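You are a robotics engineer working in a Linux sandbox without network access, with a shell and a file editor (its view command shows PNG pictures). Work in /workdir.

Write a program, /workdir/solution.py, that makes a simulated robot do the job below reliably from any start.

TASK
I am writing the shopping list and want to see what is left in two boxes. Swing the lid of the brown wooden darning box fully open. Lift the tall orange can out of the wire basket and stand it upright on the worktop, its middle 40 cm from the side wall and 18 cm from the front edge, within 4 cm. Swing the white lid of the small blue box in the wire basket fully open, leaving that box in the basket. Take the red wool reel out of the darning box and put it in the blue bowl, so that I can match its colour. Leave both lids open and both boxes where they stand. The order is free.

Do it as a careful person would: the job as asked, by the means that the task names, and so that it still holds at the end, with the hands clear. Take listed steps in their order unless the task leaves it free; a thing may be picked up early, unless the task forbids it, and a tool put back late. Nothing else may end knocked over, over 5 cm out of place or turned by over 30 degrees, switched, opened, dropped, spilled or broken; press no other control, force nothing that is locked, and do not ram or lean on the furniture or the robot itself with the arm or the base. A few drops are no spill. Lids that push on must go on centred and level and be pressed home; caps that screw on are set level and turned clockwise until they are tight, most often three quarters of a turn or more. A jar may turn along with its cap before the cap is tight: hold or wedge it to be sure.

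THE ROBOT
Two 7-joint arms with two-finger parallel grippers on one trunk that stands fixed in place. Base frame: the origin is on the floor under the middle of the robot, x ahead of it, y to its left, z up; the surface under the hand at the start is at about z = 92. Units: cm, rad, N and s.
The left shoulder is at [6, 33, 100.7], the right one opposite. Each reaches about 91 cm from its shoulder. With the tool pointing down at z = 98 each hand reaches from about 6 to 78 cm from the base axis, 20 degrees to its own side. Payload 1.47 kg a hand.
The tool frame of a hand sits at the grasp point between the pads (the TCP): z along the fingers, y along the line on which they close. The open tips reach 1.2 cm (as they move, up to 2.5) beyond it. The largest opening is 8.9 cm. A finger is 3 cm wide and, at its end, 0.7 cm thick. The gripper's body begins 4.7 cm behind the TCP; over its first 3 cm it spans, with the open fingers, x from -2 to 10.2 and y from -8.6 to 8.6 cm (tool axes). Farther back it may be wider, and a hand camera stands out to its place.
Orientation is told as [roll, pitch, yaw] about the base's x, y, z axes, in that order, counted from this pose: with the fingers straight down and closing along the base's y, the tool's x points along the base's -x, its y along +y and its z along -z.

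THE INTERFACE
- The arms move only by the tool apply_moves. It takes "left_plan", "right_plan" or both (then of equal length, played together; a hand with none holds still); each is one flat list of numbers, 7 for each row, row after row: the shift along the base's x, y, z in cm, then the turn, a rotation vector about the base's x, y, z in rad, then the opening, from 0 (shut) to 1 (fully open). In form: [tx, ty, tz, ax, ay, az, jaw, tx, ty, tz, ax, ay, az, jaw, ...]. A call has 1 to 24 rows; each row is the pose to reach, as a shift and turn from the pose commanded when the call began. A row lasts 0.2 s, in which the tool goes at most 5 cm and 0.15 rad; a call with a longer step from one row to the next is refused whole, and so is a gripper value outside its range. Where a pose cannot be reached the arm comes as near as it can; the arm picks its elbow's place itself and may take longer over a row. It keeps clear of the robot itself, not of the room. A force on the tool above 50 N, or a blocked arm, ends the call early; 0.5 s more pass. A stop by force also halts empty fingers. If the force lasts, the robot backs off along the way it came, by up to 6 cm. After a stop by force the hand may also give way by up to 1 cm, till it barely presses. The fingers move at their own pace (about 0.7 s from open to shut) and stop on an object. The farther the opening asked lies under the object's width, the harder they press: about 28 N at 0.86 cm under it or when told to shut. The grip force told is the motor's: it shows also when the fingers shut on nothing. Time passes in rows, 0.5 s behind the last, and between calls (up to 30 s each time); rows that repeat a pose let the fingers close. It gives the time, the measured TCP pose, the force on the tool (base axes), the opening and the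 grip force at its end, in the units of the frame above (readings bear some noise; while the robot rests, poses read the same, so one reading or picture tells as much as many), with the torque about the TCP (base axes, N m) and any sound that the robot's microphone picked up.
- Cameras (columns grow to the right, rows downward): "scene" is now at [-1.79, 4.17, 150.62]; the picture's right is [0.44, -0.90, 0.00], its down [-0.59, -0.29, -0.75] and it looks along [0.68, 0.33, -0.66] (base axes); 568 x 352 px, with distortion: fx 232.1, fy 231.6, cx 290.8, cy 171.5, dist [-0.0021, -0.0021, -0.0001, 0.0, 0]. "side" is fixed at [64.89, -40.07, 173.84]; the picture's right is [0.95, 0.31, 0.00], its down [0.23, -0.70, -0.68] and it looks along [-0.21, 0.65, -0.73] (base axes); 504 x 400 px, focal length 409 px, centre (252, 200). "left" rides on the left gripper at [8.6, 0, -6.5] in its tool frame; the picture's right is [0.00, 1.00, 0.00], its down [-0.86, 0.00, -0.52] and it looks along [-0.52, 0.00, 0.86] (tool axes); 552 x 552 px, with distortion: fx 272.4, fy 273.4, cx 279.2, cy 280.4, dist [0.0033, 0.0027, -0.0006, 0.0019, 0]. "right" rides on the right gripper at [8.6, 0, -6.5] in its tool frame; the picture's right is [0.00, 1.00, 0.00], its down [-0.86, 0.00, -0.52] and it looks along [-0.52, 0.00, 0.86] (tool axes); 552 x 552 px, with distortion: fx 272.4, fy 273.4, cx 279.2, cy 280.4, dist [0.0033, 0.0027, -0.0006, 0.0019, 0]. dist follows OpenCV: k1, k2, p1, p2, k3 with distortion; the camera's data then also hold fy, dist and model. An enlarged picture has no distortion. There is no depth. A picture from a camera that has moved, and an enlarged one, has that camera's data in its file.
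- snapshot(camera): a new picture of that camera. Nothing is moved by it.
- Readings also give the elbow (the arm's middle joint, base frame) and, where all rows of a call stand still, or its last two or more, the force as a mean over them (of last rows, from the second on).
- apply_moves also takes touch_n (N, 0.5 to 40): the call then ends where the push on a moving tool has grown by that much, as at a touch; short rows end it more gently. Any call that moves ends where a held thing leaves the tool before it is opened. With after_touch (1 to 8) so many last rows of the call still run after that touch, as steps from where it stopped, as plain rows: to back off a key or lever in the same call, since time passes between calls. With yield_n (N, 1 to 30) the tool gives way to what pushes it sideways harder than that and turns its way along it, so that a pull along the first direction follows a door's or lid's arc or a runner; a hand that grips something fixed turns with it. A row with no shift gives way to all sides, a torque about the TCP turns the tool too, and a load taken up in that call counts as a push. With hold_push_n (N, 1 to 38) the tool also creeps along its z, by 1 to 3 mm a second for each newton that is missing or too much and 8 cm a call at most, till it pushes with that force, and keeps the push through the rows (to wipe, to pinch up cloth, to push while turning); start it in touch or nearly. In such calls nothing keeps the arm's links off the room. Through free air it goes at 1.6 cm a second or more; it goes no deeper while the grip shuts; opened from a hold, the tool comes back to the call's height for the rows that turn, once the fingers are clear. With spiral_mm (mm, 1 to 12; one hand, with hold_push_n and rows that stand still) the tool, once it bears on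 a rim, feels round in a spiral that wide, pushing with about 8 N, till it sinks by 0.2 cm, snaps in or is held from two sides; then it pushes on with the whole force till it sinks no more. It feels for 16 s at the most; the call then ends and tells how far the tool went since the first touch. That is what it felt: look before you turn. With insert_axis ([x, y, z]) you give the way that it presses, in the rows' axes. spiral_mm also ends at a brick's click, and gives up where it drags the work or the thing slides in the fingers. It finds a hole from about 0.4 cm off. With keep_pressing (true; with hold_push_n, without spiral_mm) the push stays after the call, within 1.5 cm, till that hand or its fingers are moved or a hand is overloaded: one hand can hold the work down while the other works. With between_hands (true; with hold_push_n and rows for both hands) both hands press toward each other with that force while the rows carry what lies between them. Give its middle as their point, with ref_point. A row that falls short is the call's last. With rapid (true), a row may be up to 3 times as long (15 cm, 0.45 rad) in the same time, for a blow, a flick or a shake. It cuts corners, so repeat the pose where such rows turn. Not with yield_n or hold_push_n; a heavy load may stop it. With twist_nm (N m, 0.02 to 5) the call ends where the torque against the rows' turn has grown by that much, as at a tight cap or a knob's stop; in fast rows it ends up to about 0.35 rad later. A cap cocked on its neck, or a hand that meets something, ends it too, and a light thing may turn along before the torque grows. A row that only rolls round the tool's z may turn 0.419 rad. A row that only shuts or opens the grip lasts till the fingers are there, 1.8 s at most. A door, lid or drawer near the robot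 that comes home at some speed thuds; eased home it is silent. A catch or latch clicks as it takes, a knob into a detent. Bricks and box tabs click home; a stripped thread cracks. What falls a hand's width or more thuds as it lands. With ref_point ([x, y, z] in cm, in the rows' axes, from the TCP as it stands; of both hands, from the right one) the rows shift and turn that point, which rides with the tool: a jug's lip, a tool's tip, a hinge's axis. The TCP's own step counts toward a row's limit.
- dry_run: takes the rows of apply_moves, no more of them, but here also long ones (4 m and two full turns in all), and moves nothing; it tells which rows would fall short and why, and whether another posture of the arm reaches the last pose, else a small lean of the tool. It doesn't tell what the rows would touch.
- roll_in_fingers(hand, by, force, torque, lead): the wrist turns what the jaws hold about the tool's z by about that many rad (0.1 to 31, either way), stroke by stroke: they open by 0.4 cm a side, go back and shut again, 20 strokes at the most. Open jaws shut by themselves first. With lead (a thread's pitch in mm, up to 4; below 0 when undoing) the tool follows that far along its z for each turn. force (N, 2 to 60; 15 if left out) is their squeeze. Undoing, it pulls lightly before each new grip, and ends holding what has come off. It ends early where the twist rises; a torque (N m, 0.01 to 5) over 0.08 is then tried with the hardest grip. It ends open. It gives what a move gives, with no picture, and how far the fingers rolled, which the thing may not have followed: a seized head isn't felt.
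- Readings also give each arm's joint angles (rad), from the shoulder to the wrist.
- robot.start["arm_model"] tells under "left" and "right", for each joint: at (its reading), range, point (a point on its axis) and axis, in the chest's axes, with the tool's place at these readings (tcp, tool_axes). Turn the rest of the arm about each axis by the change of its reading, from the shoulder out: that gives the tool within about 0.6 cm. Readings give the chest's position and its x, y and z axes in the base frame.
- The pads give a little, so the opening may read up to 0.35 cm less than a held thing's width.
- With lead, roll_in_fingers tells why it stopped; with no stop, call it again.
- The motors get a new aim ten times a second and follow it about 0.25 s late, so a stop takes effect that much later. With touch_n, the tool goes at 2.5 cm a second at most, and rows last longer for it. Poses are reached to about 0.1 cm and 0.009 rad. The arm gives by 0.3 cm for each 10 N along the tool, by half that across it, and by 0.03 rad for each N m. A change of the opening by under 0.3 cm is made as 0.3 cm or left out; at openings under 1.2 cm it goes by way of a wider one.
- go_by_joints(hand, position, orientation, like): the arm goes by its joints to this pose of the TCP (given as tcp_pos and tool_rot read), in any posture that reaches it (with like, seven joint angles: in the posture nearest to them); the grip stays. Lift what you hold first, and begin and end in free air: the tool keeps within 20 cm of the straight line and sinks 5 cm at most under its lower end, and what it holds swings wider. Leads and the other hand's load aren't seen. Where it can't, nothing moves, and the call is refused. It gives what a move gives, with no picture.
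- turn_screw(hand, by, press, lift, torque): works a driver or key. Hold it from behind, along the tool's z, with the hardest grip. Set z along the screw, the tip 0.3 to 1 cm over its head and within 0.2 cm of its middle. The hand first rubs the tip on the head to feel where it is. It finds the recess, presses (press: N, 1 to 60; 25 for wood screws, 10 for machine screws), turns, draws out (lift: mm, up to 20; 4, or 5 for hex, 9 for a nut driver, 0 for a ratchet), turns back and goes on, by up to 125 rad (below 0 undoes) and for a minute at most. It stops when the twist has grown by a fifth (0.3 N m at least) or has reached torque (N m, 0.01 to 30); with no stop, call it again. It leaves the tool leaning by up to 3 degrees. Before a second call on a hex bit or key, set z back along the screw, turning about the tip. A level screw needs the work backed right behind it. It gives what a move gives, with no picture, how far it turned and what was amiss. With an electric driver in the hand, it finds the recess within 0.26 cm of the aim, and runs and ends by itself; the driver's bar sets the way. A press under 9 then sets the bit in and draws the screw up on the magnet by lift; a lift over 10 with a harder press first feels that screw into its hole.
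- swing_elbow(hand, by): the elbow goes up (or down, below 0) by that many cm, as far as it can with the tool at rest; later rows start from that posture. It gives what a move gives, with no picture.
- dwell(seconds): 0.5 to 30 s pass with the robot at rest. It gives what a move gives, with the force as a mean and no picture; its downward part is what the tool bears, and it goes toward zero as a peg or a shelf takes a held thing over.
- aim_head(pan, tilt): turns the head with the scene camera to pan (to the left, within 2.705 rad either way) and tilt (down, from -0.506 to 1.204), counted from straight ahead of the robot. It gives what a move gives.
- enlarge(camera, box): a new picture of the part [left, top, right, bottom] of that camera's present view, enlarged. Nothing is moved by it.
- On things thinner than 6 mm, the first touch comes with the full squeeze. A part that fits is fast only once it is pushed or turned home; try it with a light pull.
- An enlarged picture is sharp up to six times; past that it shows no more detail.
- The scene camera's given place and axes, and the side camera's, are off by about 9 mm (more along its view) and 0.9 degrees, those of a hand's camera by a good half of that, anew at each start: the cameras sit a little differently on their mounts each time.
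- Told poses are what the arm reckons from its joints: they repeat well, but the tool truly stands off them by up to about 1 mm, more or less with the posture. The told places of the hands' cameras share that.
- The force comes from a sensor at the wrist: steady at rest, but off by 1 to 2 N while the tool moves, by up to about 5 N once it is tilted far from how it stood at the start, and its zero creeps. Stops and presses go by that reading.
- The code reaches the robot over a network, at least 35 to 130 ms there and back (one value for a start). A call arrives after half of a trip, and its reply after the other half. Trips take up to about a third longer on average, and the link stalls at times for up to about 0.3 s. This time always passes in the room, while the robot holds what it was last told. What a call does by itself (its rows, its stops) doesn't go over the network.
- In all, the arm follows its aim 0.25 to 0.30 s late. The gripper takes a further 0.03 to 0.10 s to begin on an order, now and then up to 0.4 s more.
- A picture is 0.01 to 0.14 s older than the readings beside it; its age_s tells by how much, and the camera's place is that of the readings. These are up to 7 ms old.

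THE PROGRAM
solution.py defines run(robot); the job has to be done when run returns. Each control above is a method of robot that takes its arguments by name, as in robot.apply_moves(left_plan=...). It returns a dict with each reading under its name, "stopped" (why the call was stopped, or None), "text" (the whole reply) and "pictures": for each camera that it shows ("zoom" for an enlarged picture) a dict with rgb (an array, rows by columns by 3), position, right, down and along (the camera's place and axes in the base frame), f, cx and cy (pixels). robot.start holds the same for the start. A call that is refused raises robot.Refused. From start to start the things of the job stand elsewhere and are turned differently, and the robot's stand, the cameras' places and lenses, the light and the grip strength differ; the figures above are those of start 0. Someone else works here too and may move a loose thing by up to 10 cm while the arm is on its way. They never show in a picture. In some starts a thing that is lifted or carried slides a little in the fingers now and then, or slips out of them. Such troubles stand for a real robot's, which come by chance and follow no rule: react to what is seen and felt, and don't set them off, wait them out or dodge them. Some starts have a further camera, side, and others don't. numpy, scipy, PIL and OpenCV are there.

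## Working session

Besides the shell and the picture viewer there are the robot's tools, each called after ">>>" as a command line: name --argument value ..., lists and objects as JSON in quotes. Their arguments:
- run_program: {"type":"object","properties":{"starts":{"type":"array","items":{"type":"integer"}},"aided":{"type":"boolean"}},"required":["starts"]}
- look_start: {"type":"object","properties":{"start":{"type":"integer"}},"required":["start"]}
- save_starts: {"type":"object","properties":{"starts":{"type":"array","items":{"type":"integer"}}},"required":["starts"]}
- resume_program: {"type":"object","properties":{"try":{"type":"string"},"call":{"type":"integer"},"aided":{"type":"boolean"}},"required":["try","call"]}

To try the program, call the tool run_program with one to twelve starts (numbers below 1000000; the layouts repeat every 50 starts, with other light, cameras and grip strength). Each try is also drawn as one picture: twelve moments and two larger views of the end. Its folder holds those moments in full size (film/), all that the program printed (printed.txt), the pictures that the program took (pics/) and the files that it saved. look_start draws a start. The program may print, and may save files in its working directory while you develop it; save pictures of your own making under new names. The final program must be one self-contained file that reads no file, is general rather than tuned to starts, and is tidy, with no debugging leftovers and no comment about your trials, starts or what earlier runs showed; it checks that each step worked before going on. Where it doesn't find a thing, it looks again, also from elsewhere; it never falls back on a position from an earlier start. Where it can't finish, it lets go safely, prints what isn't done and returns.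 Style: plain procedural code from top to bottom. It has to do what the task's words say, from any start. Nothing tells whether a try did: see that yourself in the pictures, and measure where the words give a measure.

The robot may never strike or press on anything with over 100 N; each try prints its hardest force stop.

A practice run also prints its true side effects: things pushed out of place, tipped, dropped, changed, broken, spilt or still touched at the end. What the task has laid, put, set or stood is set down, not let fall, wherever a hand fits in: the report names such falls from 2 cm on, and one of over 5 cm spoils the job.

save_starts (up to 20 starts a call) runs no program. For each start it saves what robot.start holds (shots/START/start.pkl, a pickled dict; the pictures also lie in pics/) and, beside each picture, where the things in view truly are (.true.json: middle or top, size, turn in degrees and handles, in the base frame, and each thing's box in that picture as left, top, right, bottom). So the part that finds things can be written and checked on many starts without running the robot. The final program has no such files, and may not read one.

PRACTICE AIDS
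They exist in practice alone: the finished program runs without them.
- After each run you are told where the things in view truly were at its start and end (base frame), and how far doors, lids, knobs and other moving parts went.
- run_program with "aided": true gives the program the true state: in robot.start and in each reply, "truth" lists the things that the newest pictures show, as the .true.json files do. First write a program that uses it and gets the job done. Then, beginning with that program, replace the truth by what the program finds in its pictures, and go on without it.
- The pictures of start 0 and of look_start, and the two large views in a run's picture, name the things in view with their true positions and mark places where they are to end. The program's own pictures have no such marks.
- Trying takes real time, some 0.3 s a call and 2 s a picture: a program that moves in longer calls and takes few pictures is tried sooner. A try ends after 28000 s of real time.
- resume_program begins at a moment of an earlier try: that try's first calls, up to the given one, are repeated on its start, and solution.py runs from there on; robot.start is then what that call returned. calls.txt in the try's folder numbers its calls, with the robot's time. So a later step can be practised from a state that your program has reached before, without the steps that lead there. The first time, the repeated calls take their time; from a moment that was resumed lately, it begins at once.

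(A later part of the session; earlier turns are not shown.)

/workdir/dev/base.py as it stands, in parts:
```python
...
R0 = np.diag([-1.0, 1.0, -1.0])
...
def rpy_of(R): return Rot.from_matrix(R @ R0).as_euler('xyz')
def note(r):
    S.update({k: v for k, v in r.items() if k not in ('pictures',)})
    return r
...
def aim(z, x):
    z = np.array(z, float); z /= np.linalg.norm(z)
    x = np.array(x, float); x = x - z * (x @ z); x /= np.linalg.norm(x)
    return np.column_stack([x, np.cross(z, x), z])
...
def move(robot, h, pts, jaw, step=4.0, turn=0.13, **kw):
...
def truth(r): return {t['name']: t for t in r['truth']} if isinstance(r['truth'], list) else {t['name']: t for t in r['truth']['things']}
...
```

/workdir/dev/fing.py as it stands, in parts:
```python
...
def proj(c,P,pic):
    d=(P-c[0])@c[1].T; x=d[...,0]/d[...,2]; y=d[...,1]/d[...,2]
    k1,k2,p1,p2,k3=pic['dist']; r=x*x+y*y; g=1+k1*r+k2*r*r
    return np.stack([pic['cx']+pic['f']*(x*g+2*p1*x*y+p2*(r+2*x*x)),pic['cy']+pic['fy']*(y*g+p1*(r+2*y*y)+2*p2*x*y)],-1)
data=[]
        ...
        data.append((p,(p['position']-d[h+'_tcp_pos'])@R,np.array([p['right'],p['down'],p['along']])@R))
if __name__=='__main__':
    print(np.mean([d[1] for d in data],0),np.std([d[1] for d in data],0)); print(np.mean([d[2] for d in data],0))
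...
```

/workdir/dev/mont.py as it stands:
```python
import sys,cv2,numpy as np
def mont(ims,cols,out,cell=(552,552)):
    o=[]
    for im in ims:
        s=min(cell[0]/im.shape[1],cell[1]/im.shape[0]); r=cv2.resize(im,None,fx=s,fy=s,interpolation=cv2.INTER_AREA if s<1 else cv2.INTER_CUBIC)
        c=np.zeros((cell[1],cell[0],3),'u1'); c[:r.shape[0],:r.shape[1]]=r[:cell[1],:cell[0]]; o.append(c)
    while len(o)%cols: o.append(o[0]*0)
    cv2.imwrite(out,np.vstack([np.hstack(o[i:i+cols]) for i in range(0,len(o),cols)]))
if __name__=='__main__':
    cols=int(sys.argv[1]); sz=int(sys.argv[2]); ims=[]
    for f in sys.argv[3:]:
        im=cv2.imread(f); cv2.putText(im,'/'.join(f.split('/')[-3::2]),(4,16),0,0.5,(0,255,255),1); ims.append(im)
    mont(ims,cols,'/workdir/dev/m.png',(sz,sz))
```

```bash
cd /workdir/dev; cat > fing2.py <<'E'
from fing import *
CP=np.array([8.63,0,-6.43]); CA=np.array([[0,1,0],[-0.856,0,-0.517],[-0.517,0,0.856]]); CA/=np.linalg.norm(CA,axis=1)[:,None]
SEG=[]
for s in (-1,1):
    def add(a,b):
        a,b=np.array(a)*[1,s,1],np.array(b)*[1,s,1]
        SEG.append((a,b) if s<0 else (b,a))
    add((1.5,5.14,-0.1),(1.5,5.14,0.7))      # outer top edge
    add((1.45,5.06,1.1),(1.45,4.74,1.1))   # tip
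    add((0.9,4.44,1.1),(-0.9,4.44,1.1))    # pad end
    add((-1.4,4.44,0.5),(-1.4,4.44,-2.2))  # pad far edge
    add((1.0,5.7,-2.2),(1.0,5.7,-0.6)) if s>0 else add((0.6,5.7,-2.2),(0.6,5.7,-0.6))
SEG=np.array(SEG)
def cam(e): return CP+CA.T@e[:3], Rot.from_rotvec(e[3:]).as_matrix().T@CA
def pts(SEG):
    t=np.linspace(0,1,8)[None,:,None]
    return SEG[:,:1]+(SEG[:,1:]-SEG[:,:1])*t
def geom(e,SEG,pic):
    uv=proj(cam(e),pts(SEG),pic); d=uv[:,-1]-uv[:,0]; d/=np.linalg.norm(d,axis=1)[:,None]
    n=np.stack([d[:,1],-d[:,0]],1)
    return uv,np.repeat(n[:,None],8,1)
def measure(G,uv,n,reach):
    o=np.arange(-reach,reach+.01,0.25)
    def at(k): q=uv[...,None,:]+(o+k)[:,None]*n[...,None,:]; return map_coordinates(G,[q[...,1],q[...,0]],order=1,mode='nearest')
    g=at(1.0)-at(-1.0); dark=np.maximum(at(-3),at(-6))
    sc=g*(dark<50)
    i=sc.argmax(-1); w=np.exp(-0.5*((o-o[i][...,None])/1.0)**2)*np.clip(g,0,None)+1e-9
    return uv+((w*o).sum(-1)/w.sum(-1))[...,None]*n, np.clip(sc.max(-1)/25,0,1)
SIG=np.array([.3,.3,.3,.005,.005,.005])
def fit(pic,SEG):
    G=cv2.GaussianBlur(pic['rgb'].astype('f4').mean(2),(0,0),0.7)
    L=np.log(G+10)
    uv,n=geom(np.zeros(6),SEG,pic); best=None
    sh=np.mgrid[-24:25:1.5,-24:25:1.5].reshape(2,-1).T
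    def at(k): q=uv+k*n+sh[:,None,None]; return map_coordinates(L,[q[...,1],q[...,0]],order=1,mode='nearest')
    sc=np.clip(at(4)-at(-4),-.5,1).sum((1,2))-0.5*at(-4).sum((1,2)); s=sh[sc.argmax()]
    e=np.r_[-s*11.5/272,0,0,0,0]
    for reach in (8,4,2,2):
        uv,n=geom(e,SEG,pic); q,w=measure(G,uv,n,reach)
        f=lambda e:np.r_[(((proj(cam(e),pts(SEG),pic)-q)*n).sum(-1)*w/0.6).ravel(),e/SIG]
        e=least_squares(f,e,loss='cauchy',f_scale=2.0,x_scale=SIG).x
    uv,n=geom(e,SEG,pic); q,w=measure(G,uv,n,3)
    return e,((q-uv)*n).sum(-1),w,n
if __name__=='__main__':
  for it in range(7):
    out=[fit(d[0],SEG) for d in data]
    E=np.array([o[0] for o in out]); r=np.array([o[1] for o in out]); w=np.array([o[2] for o in out])
    em=E.mean(0); rm=np.nanmedian(np.where(w>0.8,r,np.nan),0)
    print(it,'mean',em,'std',E.std(0),'res',np.nanmedian(np.abs(np.where(w>0.8,r,np.nan))), np.nanmean(rm,1))
    uv,n=geom(em,SEG,data[0][0])
    for k in range(len(SEG)):
        ok=np.isfinite(rm[k]); t=np.linspace(0,1,8)
        c=np.polyfit(t[ok],rm[k][ok],1) if np.linalg.norm(SEG[k,0]-SEG[k,1])>1 else np.array([0,np.nanmean(rm[k])])
        for j in (0,1):
            c0,A=cam(em); d=A@(SEG[k,j]-c0); d[:2]+=n[k,0]*np.polyval(c,j)*d[2]/272.4
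            SEG[k,j]=CP+CA.T@d
  print(np.round(SEG,2).reshape(-1,6)); np.save('seg.npy',SEG)
  print(np.round([np.mean(np.abs(o[1][o[2]>.5])<0.7) for o in out],1))
E
time python3 fing2.py
```

```text
0 mean [ 0.178 -0.159  0.05  -0.023 -0.006 -0.004] std [0.492 0.441 0.396 0.032 0.021 0.012] res 0.3120056022636704 [ 0.302  0.005 -0.025  0.586  0.204  0.53   0.059 -0.071  0.439 -0.39 ]
1 mean [-0.009 -0.038 -0.027 -0.002  0.    -0.   ] std [0.409 0.345 0.375 0.017 0.012 0.012] res 0.18533046581987803 [ 0.101  0.028 -0.017  0.168  0.238  0.114  0.011  0.028  0.049 -0.062]
2 mean [-0.005 -0.012 -0.017 -0.001  0.     0.001] std [0.398 0.355 0.356 0.02  0.009 0.012] res 0.1821329230589247 [ 0.003  0.033 -0.018  0.068  0.448  0.017 -0.001  0.024 -0.001 -0.012]
3 mean [-0.024 -0.011 -0.025 -0.001  0.001 -0.   ] std [0.441 0.38  0.37  0.021 0.007 0.011] res 0.1889532548852888 [-0.021  0.012  0.008  0.072  1.16   0.001 -0.005  0.016  0.036 -0.001]
4 mean [-0.013  0.027 -0.028  0.003  0.    -0.001] std [0.466 0.368 0.368 0.018 0.008 0.013] res 0.21113173242163716 [-0.13  -0.032  0.122  0.236  2.381 -0.022  0.01   0.008  0.003 -0.004]
5 mean [ 0.034  0.058 -0.029  0.006 -0.003  0.   ] std [0.503 0.319 0.369 0.011 0.016 0.014] res 0.22750176969130642 [-0.232 -0.054  0.135  0.294  1.195  0.043  0.013  0.062 -0.029 -0.047]
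6 mean [ 0.022  0.012 -0.029  0.002 -0.     0.001] std [0.474 0.314 0.378 0.007 0.011 0.013] res 0.20474678672160174 [-0.091 -0.055  0.107  0.114  0.185  0.051  0.025  0.045 -0.051 -0.026]
[[ 1.44 -5.26  0.09  1.45 -5.26  0.89]
 [ 1.41 -5.18  1.29  1.41 -4.86  1.29]
 [ 0.87 -4.53  1.3  -0.94 -4.55  1.32]
 [-1.47 -4.51  0.72 -1.51 -4.52 -1.98]
 [ 0.58 -6.   -1.94  0.6  -5.98 -0.35]
 [ 1.48  5.04  0.82  1.46  5.04  0.01]
 [ 1.42  4.62  1.21  1.43  4.94  1.21]
 [-0.93  4.33  1.25  0.87  4.31  1.23]
 [-1.49  4.3  -2.04 -1.45  4.29  0.66]
 [ 0.93  5.54 -0.5   0.92  5.56 -2.09]]
[0.9 1.  0.8 0.7 0.6 0.8 0.9 0.9 0.6 0.8 0.7 0.7 1.  0.9 0.9 0.9 0.9 1.  0.7 0.9 0.6 0.9 0.5 0.9 1.  0.9 0.7 0.9 1.  0.7 0.9 0.8 1.  1.  1.  0.7 0.8
 0.9 1.  0.6 1.  1.  0.8 0.6 0.6 0.9 0.9 0.9 0.9 0.5 1.  0.9 0.6 0.8 1.  0.8 0.9 0.6 0.9 0.6 1.  0.9 0.9 0.9 0.5 1.  1.  0.5 0.6 0.7 0.8 0.7 1.  1.
 0.9 0.8 0.9 1.  1.  0.9 1.  0.9 0.9 1.  0.8 0.5 1.  0.9 0.5 0.9 0.9 0.7 0.9 0.8 0.8 0.9 0.9 0.9 0.7 1. ]
real	0m24.708s
user	0m24.787s
sys	0m0.096s
```

```bash
cd /workdir; ls runs/010_start46/pics/*.json | tr '\n' ' '; cat runs/010_start46/pics/01[0-9]_{left,zoom}.json; cat > dev/vis.py <<'E'
import numpy as np, cv2, json, glob, pickle
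from scipy.spatial.transform import Rotation as Rot
from scipy.optimize import least_squares
np.set_printoptions(precision=2, suppress=True, linewidth=170)
def load(f):
    p=json.load(open(f[:-4]+'.json')); p={k:(np.array(v) if isinstance(v,list) else v) for k,v in p.items()}
    p['rgb']=cv2.imread(f)[...,::-1].copy(); return p
def corrected(pic,e):
    A=np.array([pic['right'],pic['down'],pic['along']])
    return dict(pic,eye=pic['position']+A.T@e[:3],axes=Rot.from_rotvec(e[3:]).as_matrix().T@A)
def project(v,P):
    d=(P-v['eye'])@v['axes'].T; z=np.maximum(d[...,2],0.5); x=d[...,0]/z; y=d[...,1]/z
    k1,k2,p1,p2,k3=v.get('dist',np.zeros(5)); r=np.minimum(x*x+y*y,4); g=1+k1*r+k2*r*r
    return np.stack([v['cx']+v['f']*(x*g+2*p1*x*y+p2*(r+2*x*x)),v['cy']+v.get('fy',v['f'])*(y*g+p1*(r+2*y*y)+2*p2*x*y)],-1)
def sample(im,uv,fill=np.nan):
    q=uv.reshape(-1,2).astype('f4'); n=len(q); w=min(n,4096); h=-(-n//w)
    q=np.resize(q,(h,w,2))
    o=cv2.remap(im,q,None,cv2.INTER_LINEAR,borderValue=(fill,)*4)
    return o.reshape((h*w,)+im.shape[2:])[:n].reshape(uv.shape[:-1]+im.shape[2:])
def circle(n=48):
    a=np.arange(n)*2*np.pi/n; return np.stack([np.cos(a),np.sin(a),0*a],1)
def bright(v): return np.log(cv2.GaussianBlur(v['rgb'].astype('f4').mean(2),(0,0),0.8)+6)
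def disc_edges(v,c,r,reach):
    L=bright(v); C=circle(); o=np.arange(-reach,reach+1e-6,0.01)
    G=cv2.GaussianBlur(v['rgb'].astype('f4').mean(2),(0,0),0.6)
    at=lambda k:sample(G,project(v,c+C[:,None]*(r+o+k)[None,:,None]))
    g=np.nan_to_num(at(-0.05)-at(0.05)); i=g.argmax(1)
    w=np.exp(-0.5*((o-o[i][:,None])/0.06)**2)*np.clip(g,0,None)+1e-9
    rr=r+(w*o).sum(1)/w.sum(1)
    return c+C*rr[:,None],g.max(1)
E
cat > dev/cal1.py <<'E'
from vis import *
import fing2,sys
SEG=np.load('seg.npy')
def unproject(v,uv,z):
    n=cv2.undistortPoints(uv.reshape(-1,1,2).astype('f8'),np.array([[v['f'],0,v['cx']],[0,v.get('fy',v['f']),v['cy']],[0,0,1]]),v.get('dist',np.zeros(5))).reshape(-1,2)
    d=np.c_[n,np.ones(len(n))]@v['axes']; return v['eye']+d*((z-v['eye'][2])/d[:,2])[:,None]
res={}
for s in (20,30,46,7,19,26):
    T=json.load(open(f'../runs/010_start{s}/truth.json')); C=np.array([t['centre'] for t in T if 'reel' in t['name']]); C[:,2]=94.1
    fs=sorted(glob.glob(f'../runs/010_start{s}/pics/*_left.png'))
    pics=[load(f) for f in fs]
    ef=[fing2.fit(p,SEG)[0] for p in pics]
    x=np.r_[np.median(ef,0),2.35,94.1]
    for reach in (0.7,0.3,0.15):
        obs=[]
        for p in pics[1:]:
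            v=corrected(p,x[:6])
            for c in C:
                P,g=disc_edges(v,c,x[6],reach); ok=g>8
                if ok.sum()>8: obs.append((p,c,project(v,P[ok])))
        def f(x):
            return np.concatenate([np.linalg.norm((unproject(corrected(p,x[:6]),uv,94.1)-c)[:,:2],axis=1)-x[6] for p,c,uv in obs])
        r=least_squares(f,x,loss='cauchy',f_scale=0.04,x_scale=[.3,.3,.3,.005,.005,.005,.1,.1]); x=r.x
    sc=[1,1,1,57.3,57.3,57.3]
    print(s,'reel',x[:6]*sc,'r',x[6].round(3),'res',np.median(np.abs(r.fun)).round(3)); print('   fing',np.median(ef,0)*sc,np.std(ef,0)*sc)
    res[s]=x[:6]
pickle.dump(res,open('cal.pkl','wb'))
E
cd dev; python3 cal1.py
```

```text
runs/010_start46/pics/000_left.json runs/010_start46/pics/000_right.json runs/010_start46/pics/000_scene.json runs/010_start46/pics/000_side.json runs/010_start46/pics/010_left.json runs/010_start46/pics/011_zoom.json runs/010_start46/pics/014_left.json runs/010_start46/pics/015_zoom.json runs/010_start46/pics/017_left.json runs/010_start46/pics/018_zoom.json runs/010_start46/pics/019_zoom.json {"position": [53.75, 1.25, 113.63], "right": [-0.9808, 0.0019, -0.1951], "down": [-0.0994, 0.8557, 0.5079], "along": [0.168, 0.5175, -0.8391], "f": 272.4, "cx": 279.2, "cy": 280.4, "fy": 273.4, "dist": [0.0033, 0.0027, -0.0006, 0.0019, 0], "model": "radial", "age_s": 0.082}{"position": [57.1, 7.91, 119.19], "right": [-0.0012, -1.0, 0.0071], "down": [-1.0, 0.0012, -0.0021], "along": [0.0021, -0.0071, -1.0], "f": 272.4, "cx": 279.2, "cy": 280.4, "fy": 273.4, "dist": [0.0033, 0.0027, -0.0006, 0.0019, 0], "model": "radial", "age_s": 0.086}{"position": [58.03, 16.67, 112.03], "right": [0.9501, -0.2884, 0.1196], "down": [-0.3035, -0.763, 0.5708], "along": [-0.0733, -0.5786, -0.8122], "f": 272.4, "cx": 279.2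, "cy": 280.4, "fy": 273.4, "dist": [0.0033, 0.0027, -0.0006, 0.0019, 0], "model": "radial", "age_s": 0.082}{"position": [53.76, 1.26, 113.62], "right": [-0.9808, 0.0018, -0.1948], "down": [-0.0993, 0.8557, 0.508], "along": [0.1677, 0.5175, -0.8391], "f": 446.0, "cx": 261.1, "cy": 382.3, "age_s": 0.085}{"position": [57.1, 7.89, 119.17], "right": [-0.0016, -1.0, 0.0064], "down": [-1.0, 0.0016, -0.002], "along": [0.002, -0.0064, -1.0], "f": 549.3, "cx": 279.1, "cy": 273.3, "age_s": 0.089}{"position": [58.03, 16.66, 112.04], "right": [0.9499, -0.2888, 0.1198], "down": [-0.3039, -0.7628, 0.5708], "along": [-0.0734, -0.5787, -0.8122], "f": 434.1, "cx": 292.3, "cy": 352.7, "age_s": 0.085}{"position": [58.03, 16.65, 112.04], "right": [0.9498, -0.2892, 0.1198], "down": [-0.3043, -0.7626, 0.5708], "along": [-0.0737, -0.5786, -0.8122], "f": 964.5, "cx": 224.1, "cy": 210.1, "age_s": 0.078}20 reel [ 0.246  0.489 -0.249  1.804  0.564 -0.093] r 2.399 res 0.042
   fing [ 0.315 -0.032  0.04   0.494  0.07  -0.005] [0.014 0.036 0.024 0.213 0.053 0.036]
30 reel [ 0.241  0.369 -0.353  0.63  -0.132  0.215] r 2.422 res 0.04
   fing [ 0.154  0.057 -0.122  0.044 -0.11   0.101] [0.034 0.016 0.012 0.095 0.159 0.024]
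46 reel [ 0.589  0.043 -0.201  0.27   0.08   0.227] r 2.387 res 0.026
   fing [ 0.438 -0.057  0.052  0.132  0.215  0.511] [0.022 0.016 0.011 0.076 0.088 0.042]
7 reel [ 0.298  0.669  0.044  1.276 -0.749 -0.11 ] r 2.418 res 0.046
   fing [ 0.07   0.108  0.268 -0.017 -0.173  0.019] [0.021 0.025 0.024 0.149 0.08  0.049]
19 reel [-0.096  0.039 -0.669  0.233  0.24   0.224] r 2.383 res 0.041
   fing [-0.167 -0.126 -0.418 -0.083  0.075  0.391] [0.03  0.022 0.025 0.05  0.064 0.172]
26 reel [-0.032  0.422  0.132  1.348  0.497 -0.161] r 2.393 res 0.04
   fing [-0.015 -0.04   0.388  0.208 -0.004  0.208] [0.024 0.169 0.304 0.072 0.073 0.106]
```

```bash
cd /workdir; cat dev/base.py > solution.py; cat >> solution.py <<'E'
def run(robot):
    note(robot.start)
    T = truth(robot.start)
    move(robot, 'right', [((32, -25, 128), R0)], 1.0)
    c = np.array(T['darning box']['centre']); c[2] = 92
    first = True
    for off, z, x in [((-8, 20, 36), (0.52, 0, -0.86), (1, 0, 0)), ((-6, 0, 22), (0.52, 0, -0.86), (1, 0, 0)), ((-2, 8, 20), (0.1, 0, -1), (0, -1, 0)),
                      ((0, 25, 26), (0.3, 0.3, -1), (1, -1, 0)), ((4, 38, 24), (0.7, 0, -0.7), (1, 0, 0)), ((8, 36, 24), (0.5, 0.4, -0.7), (1, 0, 0)), ((-2, 22, 24), (0.1, 0, -1), (1, 0, 0)), ((0, 12, 20), (0.1, -0.1, -1), (0, 1, 0)),
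                      ((-4, 25, 26), (1, 0, -0.5), (0, 0, 1))]:
        p, R = c + off, aim(z, x)
        if first: note(robot.go_by_joints(hand='left', position=list(p), orientation=list(rpy_of(R)), like=[0.2, -0.3, 0, 1.9, 0, 1.0, 0]))
        else: move(robot, 'left', [(p, R)], 1.0)
        first = False
        r = note(robot.dwell(seconds=0.5))
        robot.snapshot(camera='left')
    json.dump(r['truth'], open('truth.json', 'w'))
E
```

```text
(no output)
```

>>> run_program --starts '[20,30,7,19]' --aided true

```text
start 20: the program ran to its end; ended at 39 s after 28 calls; force stops 0; side effects: none; picture: runs/011_start20/film.png
truly, at the start (base frame, cm): darning box lid middle [35.9, 3.0, 99.4], turned to -0.0 degrees (shut 0.0, open 105.0); deodorant can middle [63.9, 47.1, 102.5], turned -40.0 degrees; corner worktop top [45.0, 15.0, 92.0], turned -90.0 degrees; cotton bud box lid middle [56.4, 53.9, 99.9], turned to 24.3 degrees (shut 0.0, open 110.0); wool bowl top [50.3, 23.0, 92.5], turned -90.0 degrees; darning box middle [36.3, 3.0, 95.5], turned -90.0 degrees; wool bowl middle [50.3, 23.0, 94.0], turned -90.0 degrees; deodorant can button middle [63.9, 47.1, 113.4], slid to -0.0 (shut 0.0, open 0.3)
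truly, at the end (base frame, cm): darning box lid middle [35.9, 3.0, 99.4], turned to -0.0 degrees (shut 0.0, open 105.0); deodorant can middle [63.9, 47.1, 102.5], turned -40.0 degrees; corner worktop top [45.0, 15.0, 92.0], turned -90.0 degrees; cotton bud box lid middle [56.4, 53.9, 99.9], turned to 24.3 degrees (shut 0.0, open 110.0); wool bowl top [50.3, 23.0, 92.5], turned -90.0 degrees; wool bowl middle [50.3, 23.0, 94.0], turned -90.0 degrees; darning box middle [36.3, 3.0, 95.5], turned -90.0 degrees; deodorant can button middle [63.9, 47.1, 113.4], slid to -0.0 (shut 0.0, open 0.3); cotton bud box middle [55.7, 53.9, 94.8], turned -89.0 degrees; air freshener can button middle [68.8, 46.9, 103.4], slid to -0.0 (shut 0.0, open 0.3)
truly, parts that move: darning box lid turns from 0 (shut) to 105 (open) degrees: -0 at the start, -0 to -0 on the way, -0 at the end; cotton bud box lid turns from 0 (shut) to 110 (open) degrees: 24.3 at the start, 24.3 to 24.3 on the way, 24.3 at the end; deodorant can button slides from 0 (shut) to 3 (open) mm: -0 at the start, -0 to -0 on the way, -0 at the end; air freshener can button slides from 0 (shut) to 3 (open) mm: -0 at the start, -0 to -0 on the way, -0 at the end
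STOP stopped in row 6 (left hand): the arm was blocked (upper arm on something outside); the commanded pose is now the measured one
STOP stopped in row 13 (left hand): the arm was blocked (forearm on something outside); the commanded pose is now the measured one

start 30: the program ran to its end; ended at 37 s after 28 calls; force stops 0; side effects: none; picture: runs/011_start30/film.png
truly, at the start (base frame, cm): darning box lid middle [56.6, -1.7, 99.4], turned to -0.0 degrees (shut 0.0, open 105.0); deodorant can middle [84.6, 42.4, 102.5], turned -40.0 degrees; corner worktop top [55.0, 20.0, 92.0], turned -90.0 degrees; cotton bud box lid middle [77.1, 49.2, 99.9], turned to 24.3 degrees (shut 0.0, open 110.0); wool bowl top [71.0, 18.3, 92.5], turned -90.0 degrees; darning box middle [57.0, -1.7, 95.5], turned -90.0 degrees
truly, at the end (base frame, cm): darning box lid middle [56.6, -1.7, 99.4], turned to -0.0 degrees (shut 0.0, open 105.0); deodorant can middle [84.6, 42.4, 102.5], turned -40.0 degrees; corner worktop top [55.0, 20.0, 92.0], turned -90.0 degrees; cotton bud box lid middle [77.1, 49.2, 99.9], turned to 24.3 degrees (shut 0.0, open 110.0); wool bowl top [71.0, 18.3, 92.5], turned -90.0 degrees; wool bowl middle [71.0, 18.3, 94.0], turned -90.0 degrees; darning box middle [57.0, -1.7, 95.5], turned -90.0 degrees; deodorant can button middle [84.6, 42.4, 113.4], slid to -0.0 (shut 0.0, open 0.3); cotton bud box middle [76.4, 49.2, 94.8], turned -89.0 degrees; air freshener can button middle [89.5, 42.2, 103.4], slid to -0.0 (shut 0.0, open 0.3); hand soap bottle pump middle [90.2, 2.3, 108.4], slid to -0.0 (shut 0.0, open 1.3); china duck middle [82.0, -3.9, 98.5], turned -50.0 degrees
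truly, parts that move: darning box lid turns from 0 (shut) to 105 (open) degrees: -0 at the start, -0 to -0 on the way, -0 at the end; cotton bud box lid turns from 0 (shut) to 110 (open) degrees: 24.3 at the start, 24.3 to 24.3 on the way, 24.3 at the end; hand soap bottle pump slides from 0 (shut) to 13 (open) mm: -0 at the start, -0 to -0 on the way, -0 at the end; deodorant can button slides from 0 (shut) to 3 (open) mm: -0 at the start, -0 to -0 on the way, -0 at the end; air freshener can button slides from 0 (shut) to 3 (open) mm: -0 at the start, -0 to -0 on the way, -0 at the end

start 7: the program ran to its end; ended at 36 s after 28 calls; force stops 0; side effects: none; picture: runs/011_start7/film.png
truly, at the start (base frame, cm): darning box lid middle [51.5, 13.0, 99.4], turned to -0.0 degrees (shut 0.0, open 105.0); deodorant can middle [79.5, 57.1, 102.5], turned -40.0 degrees; corner worktop top [55.0, 25.0, 92.0], turned -90.0 degrees; cotton bud box lid middle [72.0, 63.9, 99.9], turned to 24.3 degrees (shut 0.0, open 110.0); wool bowl top [65.9, 33.0, 92.5], turned -90.0 degrees; darning box middle [51.9, 13.0, 95.5], turned -90.0 degrees
truly, at the end (base frame, cm): darning box lid middle [51.5, 13.0, 99.4], turned to -0.0 degrees (shut 0.0, open 105.0); deodorant can middle [79.5, 57.1, 102.5], turned -40.0 degrees; corner worktop top [55.0, 25.0, 92.0], turned -90.0 degrees; cotton bud box lid middle [72.0, 63.9, 99.9], turned to 24.3 degrees (shut 0.0, open 110.0); wool bowl top [65.9, 33.0, 92.5], turned -90.0 degrees; wool bowl middle [65.9, 33.0, 94.0], turned -90.0 degrees; darning box middle [51.9, 13.0, 95.5], turned -90.0 degrees; deodorant can button middle [79.5, 57.1, 113.4], slid to -0.0 (shut 0.0, open 0.3); cotton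 bud box middle [71.3, 63.9, 94.8], turned -89.0 degrees; air freshener can button middle [84.4, 56.9, 103.4], slid to -0.0 (shut 0.0, open 0.3)
truly, parts that move: darning box lid turns from 0 (shut) to 105 (open) degrees: -0 at the start, -0 to -0 on the way, -0 at the end; cotton bud box lid turns from 0 (shut) to 110 (open) degrees: 24.3 at the start, 24.3 to 24.3 on the way, 24.3 at the end; hand soap bottle pump slides from 0 (shut) to 13 (open) mm: -0 at the start, -0 to -0 on the way, -0 at the end; deodorant can button slides from 0 (shut) to 3 (open) mm: -0 at the start, -0 to -0 on the way, -0 at the end; air freshener can button slides from 0 (shut) to 3 (open) mm: -0 at the start, -0 to -0 on the way, -0 at the end

start 19: the program crashed; ended at 2 s after 2 calls; force stops 0; side effects: none; picture: runs/011_start19/film.png
truly, at the start (base frame, cm): darning box lid middle [42.6, 13.0, 99.4], turned to -0.0 degrees (shut 0.0, open 105.0); deodorant can middle [70.6, 57.1, 102.5], turned -40.0 degrees; corner worktop top [45.0, 25.0, 92.0], turned -90.0 degrees; cotton bud box lid middle [63.1, 63.9, 99.9], turned to 24.3 degrees (shut 0.0, open 110.0); wool bowl top [57.0, 33.0, 92.5], turned -90.0 degrees; darning box middle [43.0, 13.0, 95.5], turned -90.0 degrees
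truly, at the end (base frame, cm): darning box lid middle [42.6, 13.0, 99.4], turned to -0.0 degrees (shut 0.0, open 105.0); deodorant can middle [70.6, 57.1, 102.5], turned -40.0 degrees; corner worktop top [45.0, 25.0, 92.0], turned -90.0 degrees; cotton bud box lid middle [63.1, 63.9, 99.9], turned to 24.3 degrees (shut 0.0, open 110.0); wool bowl top [57.0, 33.0, 92.5], turned -90.0 degrees; darning box middle [43.0, 13.0, 95.5], turned -90.0 degrees
truly, parts that move: darning box lid turns from 0 (shut) to 105 (open) degrees: -0 at the start, -0 to -0 on the way, -0 at the end; cotton bud box lid turns from 0 (shut) to 110 (open) degrees: 24.3 at the start, 24.3 to 24.3 on the way, 24.3 at the end
Traceback (most recent call last):
  File "solution.py", line 65, in run
    if first: note(robot.go_by_joints(hand='left', position=list(p), orientation=list(rpy_of(R)), like=[0.2, -0.3, 0, 1.9, 0, 1.0, 0]))
                   ~~~~~~~~~~~~~~~~~~^^^^^^^^^^^^^^^^^^^^^^^^^^^^^^^^^^^^^^^^^^^^^^^^^^^^^^^^^^^^^^^^^^^^^^^^^^^^^^^^^^^^^^^^^^^^^^^^^
Refused: it found no way there; nothing moved
```

```bash
cd /workdir/dev; cat > cal2.py <<'E'
from vis import *
import fing2,sys,itertools
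SEG=np.load('seg.npy')
def norm(p,uv):
    n=cv2.undistortPoints(uv.reshape(-1,1,2).astype('f8'),np.array([[p['f'],0,p['cx']],[0,p.get('fy',p['f']),p['cy']],[0,0,1]]),p.get('dist',np.zeros(5))).reshape(-1,2)
    return np.c_[n,np.ones(len(n))]
def calib(pics,verbose=False):
    sift=cv2.SIFT_create(3000,contrastThreshold=0.012,enable_precise_upscale=True); F=[]
    for p in pics:
        g=(255*(cv2.cvtColor(p['rgb'],cv2.COLOR_RGB2GRAY)/255.)**0.6).astype('u1')
        k,d=sift.detectAndCompute(g,None); F.append((norm(p,np.array([a.pt for a in k])),d))
    M=[]
    for i,j in itertools.combinations(range(len(pics)),2):
        m=[(a.queryIdx,a.trainIdx) for a,b in cv2.BFMatcher().knnMatch(F[i][1],F[j][1],2) if a.distance<0.75*b.distance]
        if len(m)>5: m=np.array(m); M.append([i,j,F[i][0][m[:,0]],F[j][0][m[:,1]]])
    def epi(e,m):
        a,b=corrected(pics[m[0]],e),corrected(pics[m[1]],e)
        u,v=m[2]@a['axes'],m[3]@b['axes']; t=b['eye']-a['eye']
        return 272*(np.cross(u,v)@t)/np.sqrt((np.cross(t,u)**2).sum(1)+(np.cross(t,v)**2).sum(1))
    e=np.zeros(6); S=np.array([.4,.4,.4,.006,.006,.006])
    for m in M:
        ok=(np.abs(epi(e,m))<12)&(np.linalg.norm(m[2]-m[3],axis=1)>0.02); m[2],m[3]=m[2][ok],m[3][ok]
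    for fs in (3,1,0.5):
        r=least_squares(lambda e:np.concatenate([epi(e,m) for m in M]+[e/S]),e,loss='cauchy',f_scale=fs,x_scale=S); e=r.x
    if verbose: print('n',len(r.fun),'inl',(np.abs(r.fun)<1).sum(),'med',np.median(np.abs(r.fun)).round(2))
    return e
if __name__=='__main__':
  sc=np.array([1,1,1,57.3,57.3,57.3]); old=pickle.load(open('cal.pkl','rb')); res={}
  for s in (20,30,7):
    pics=[load(f) for f in sorted(glob.glob(f'../runs/011_start{s}/pics/*_left.png'))]
    e=calib(pics,True); res[s]=e; print(s,'all ',e*sc); print('  even',calib(pics[::2])*sc); print('  odd ',calib(pics[1::2])*sc)
    ef=np.array([fing2.fit(p,SEG)[0] for p in pics]); print('  fing',np.median(ef,0)*sc,np.std(ef,0)*sc); print('  reel',old[s]*sc)
  pickle.dump(res,open('cal2.pkl','wb'))
E
time python3 cal2.py; python3 mont.py 5 380 ../runs/011_start7/pics/*_left.png
```

```text
n 2169 inl 1802 med 0.29
20 all  [ 0.414  0.018 -0.19   0.611  0.102 -0.162]
  even [ 0.453  0.04  -0.206  0.653  0.021 -0.206]
  odd  [ 0.479 -0.05  -0.181  0.523  0.076 -0.233]
  fing [ 0.305 -0.031  0.038  0.522  0.094  0.001] [0.018 0.013 0.007 0.06  0.076 0.072]
  reel [ 0.246  0.489 -0.249  1.804  0.564 -0.093]
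n 2144 inl 1876 med 0.22
30 all  [ 0.289  0.067 -0.367 -0.176 -0.313 -0.02 ]
  even [ 0.257  0.094 -0.492 -0.217 -0.312 -0.076]
  odd  [ 0.28   0.096 -0.333 -0.065 -0.376 -0.035]
  fing [ 0.172  0.063 -0.128  0.087 -0.187  0.185] [0.031 0.019 0.021 0.064 0.063 0.212]
  reel [ 0.241  0.369 -0.353  0.63  -0.132  0.215]
n 2304 inl 2025 med 0.25
7 all  [ 0.216  0.072  0.066 -0.108 -0.296 -0.094]
  even [ 0.25   0.1    0.103 -0.042 -0.324 -0.178]
  odd  [ 0.25   0.138  0.055  0.008 -0.369 -0.049]
  fing [ 0.089  0.108  0.282 -0.006 -0.24   0.069] [0.153 0.067 0.147 0.135 0.362 0.076]
  reel [ 0.298  0.669  0.044  1.276 -0.749 -0.11 ]
real	0m10.483s
user	0m16.414s
sys	0m0.537s
```

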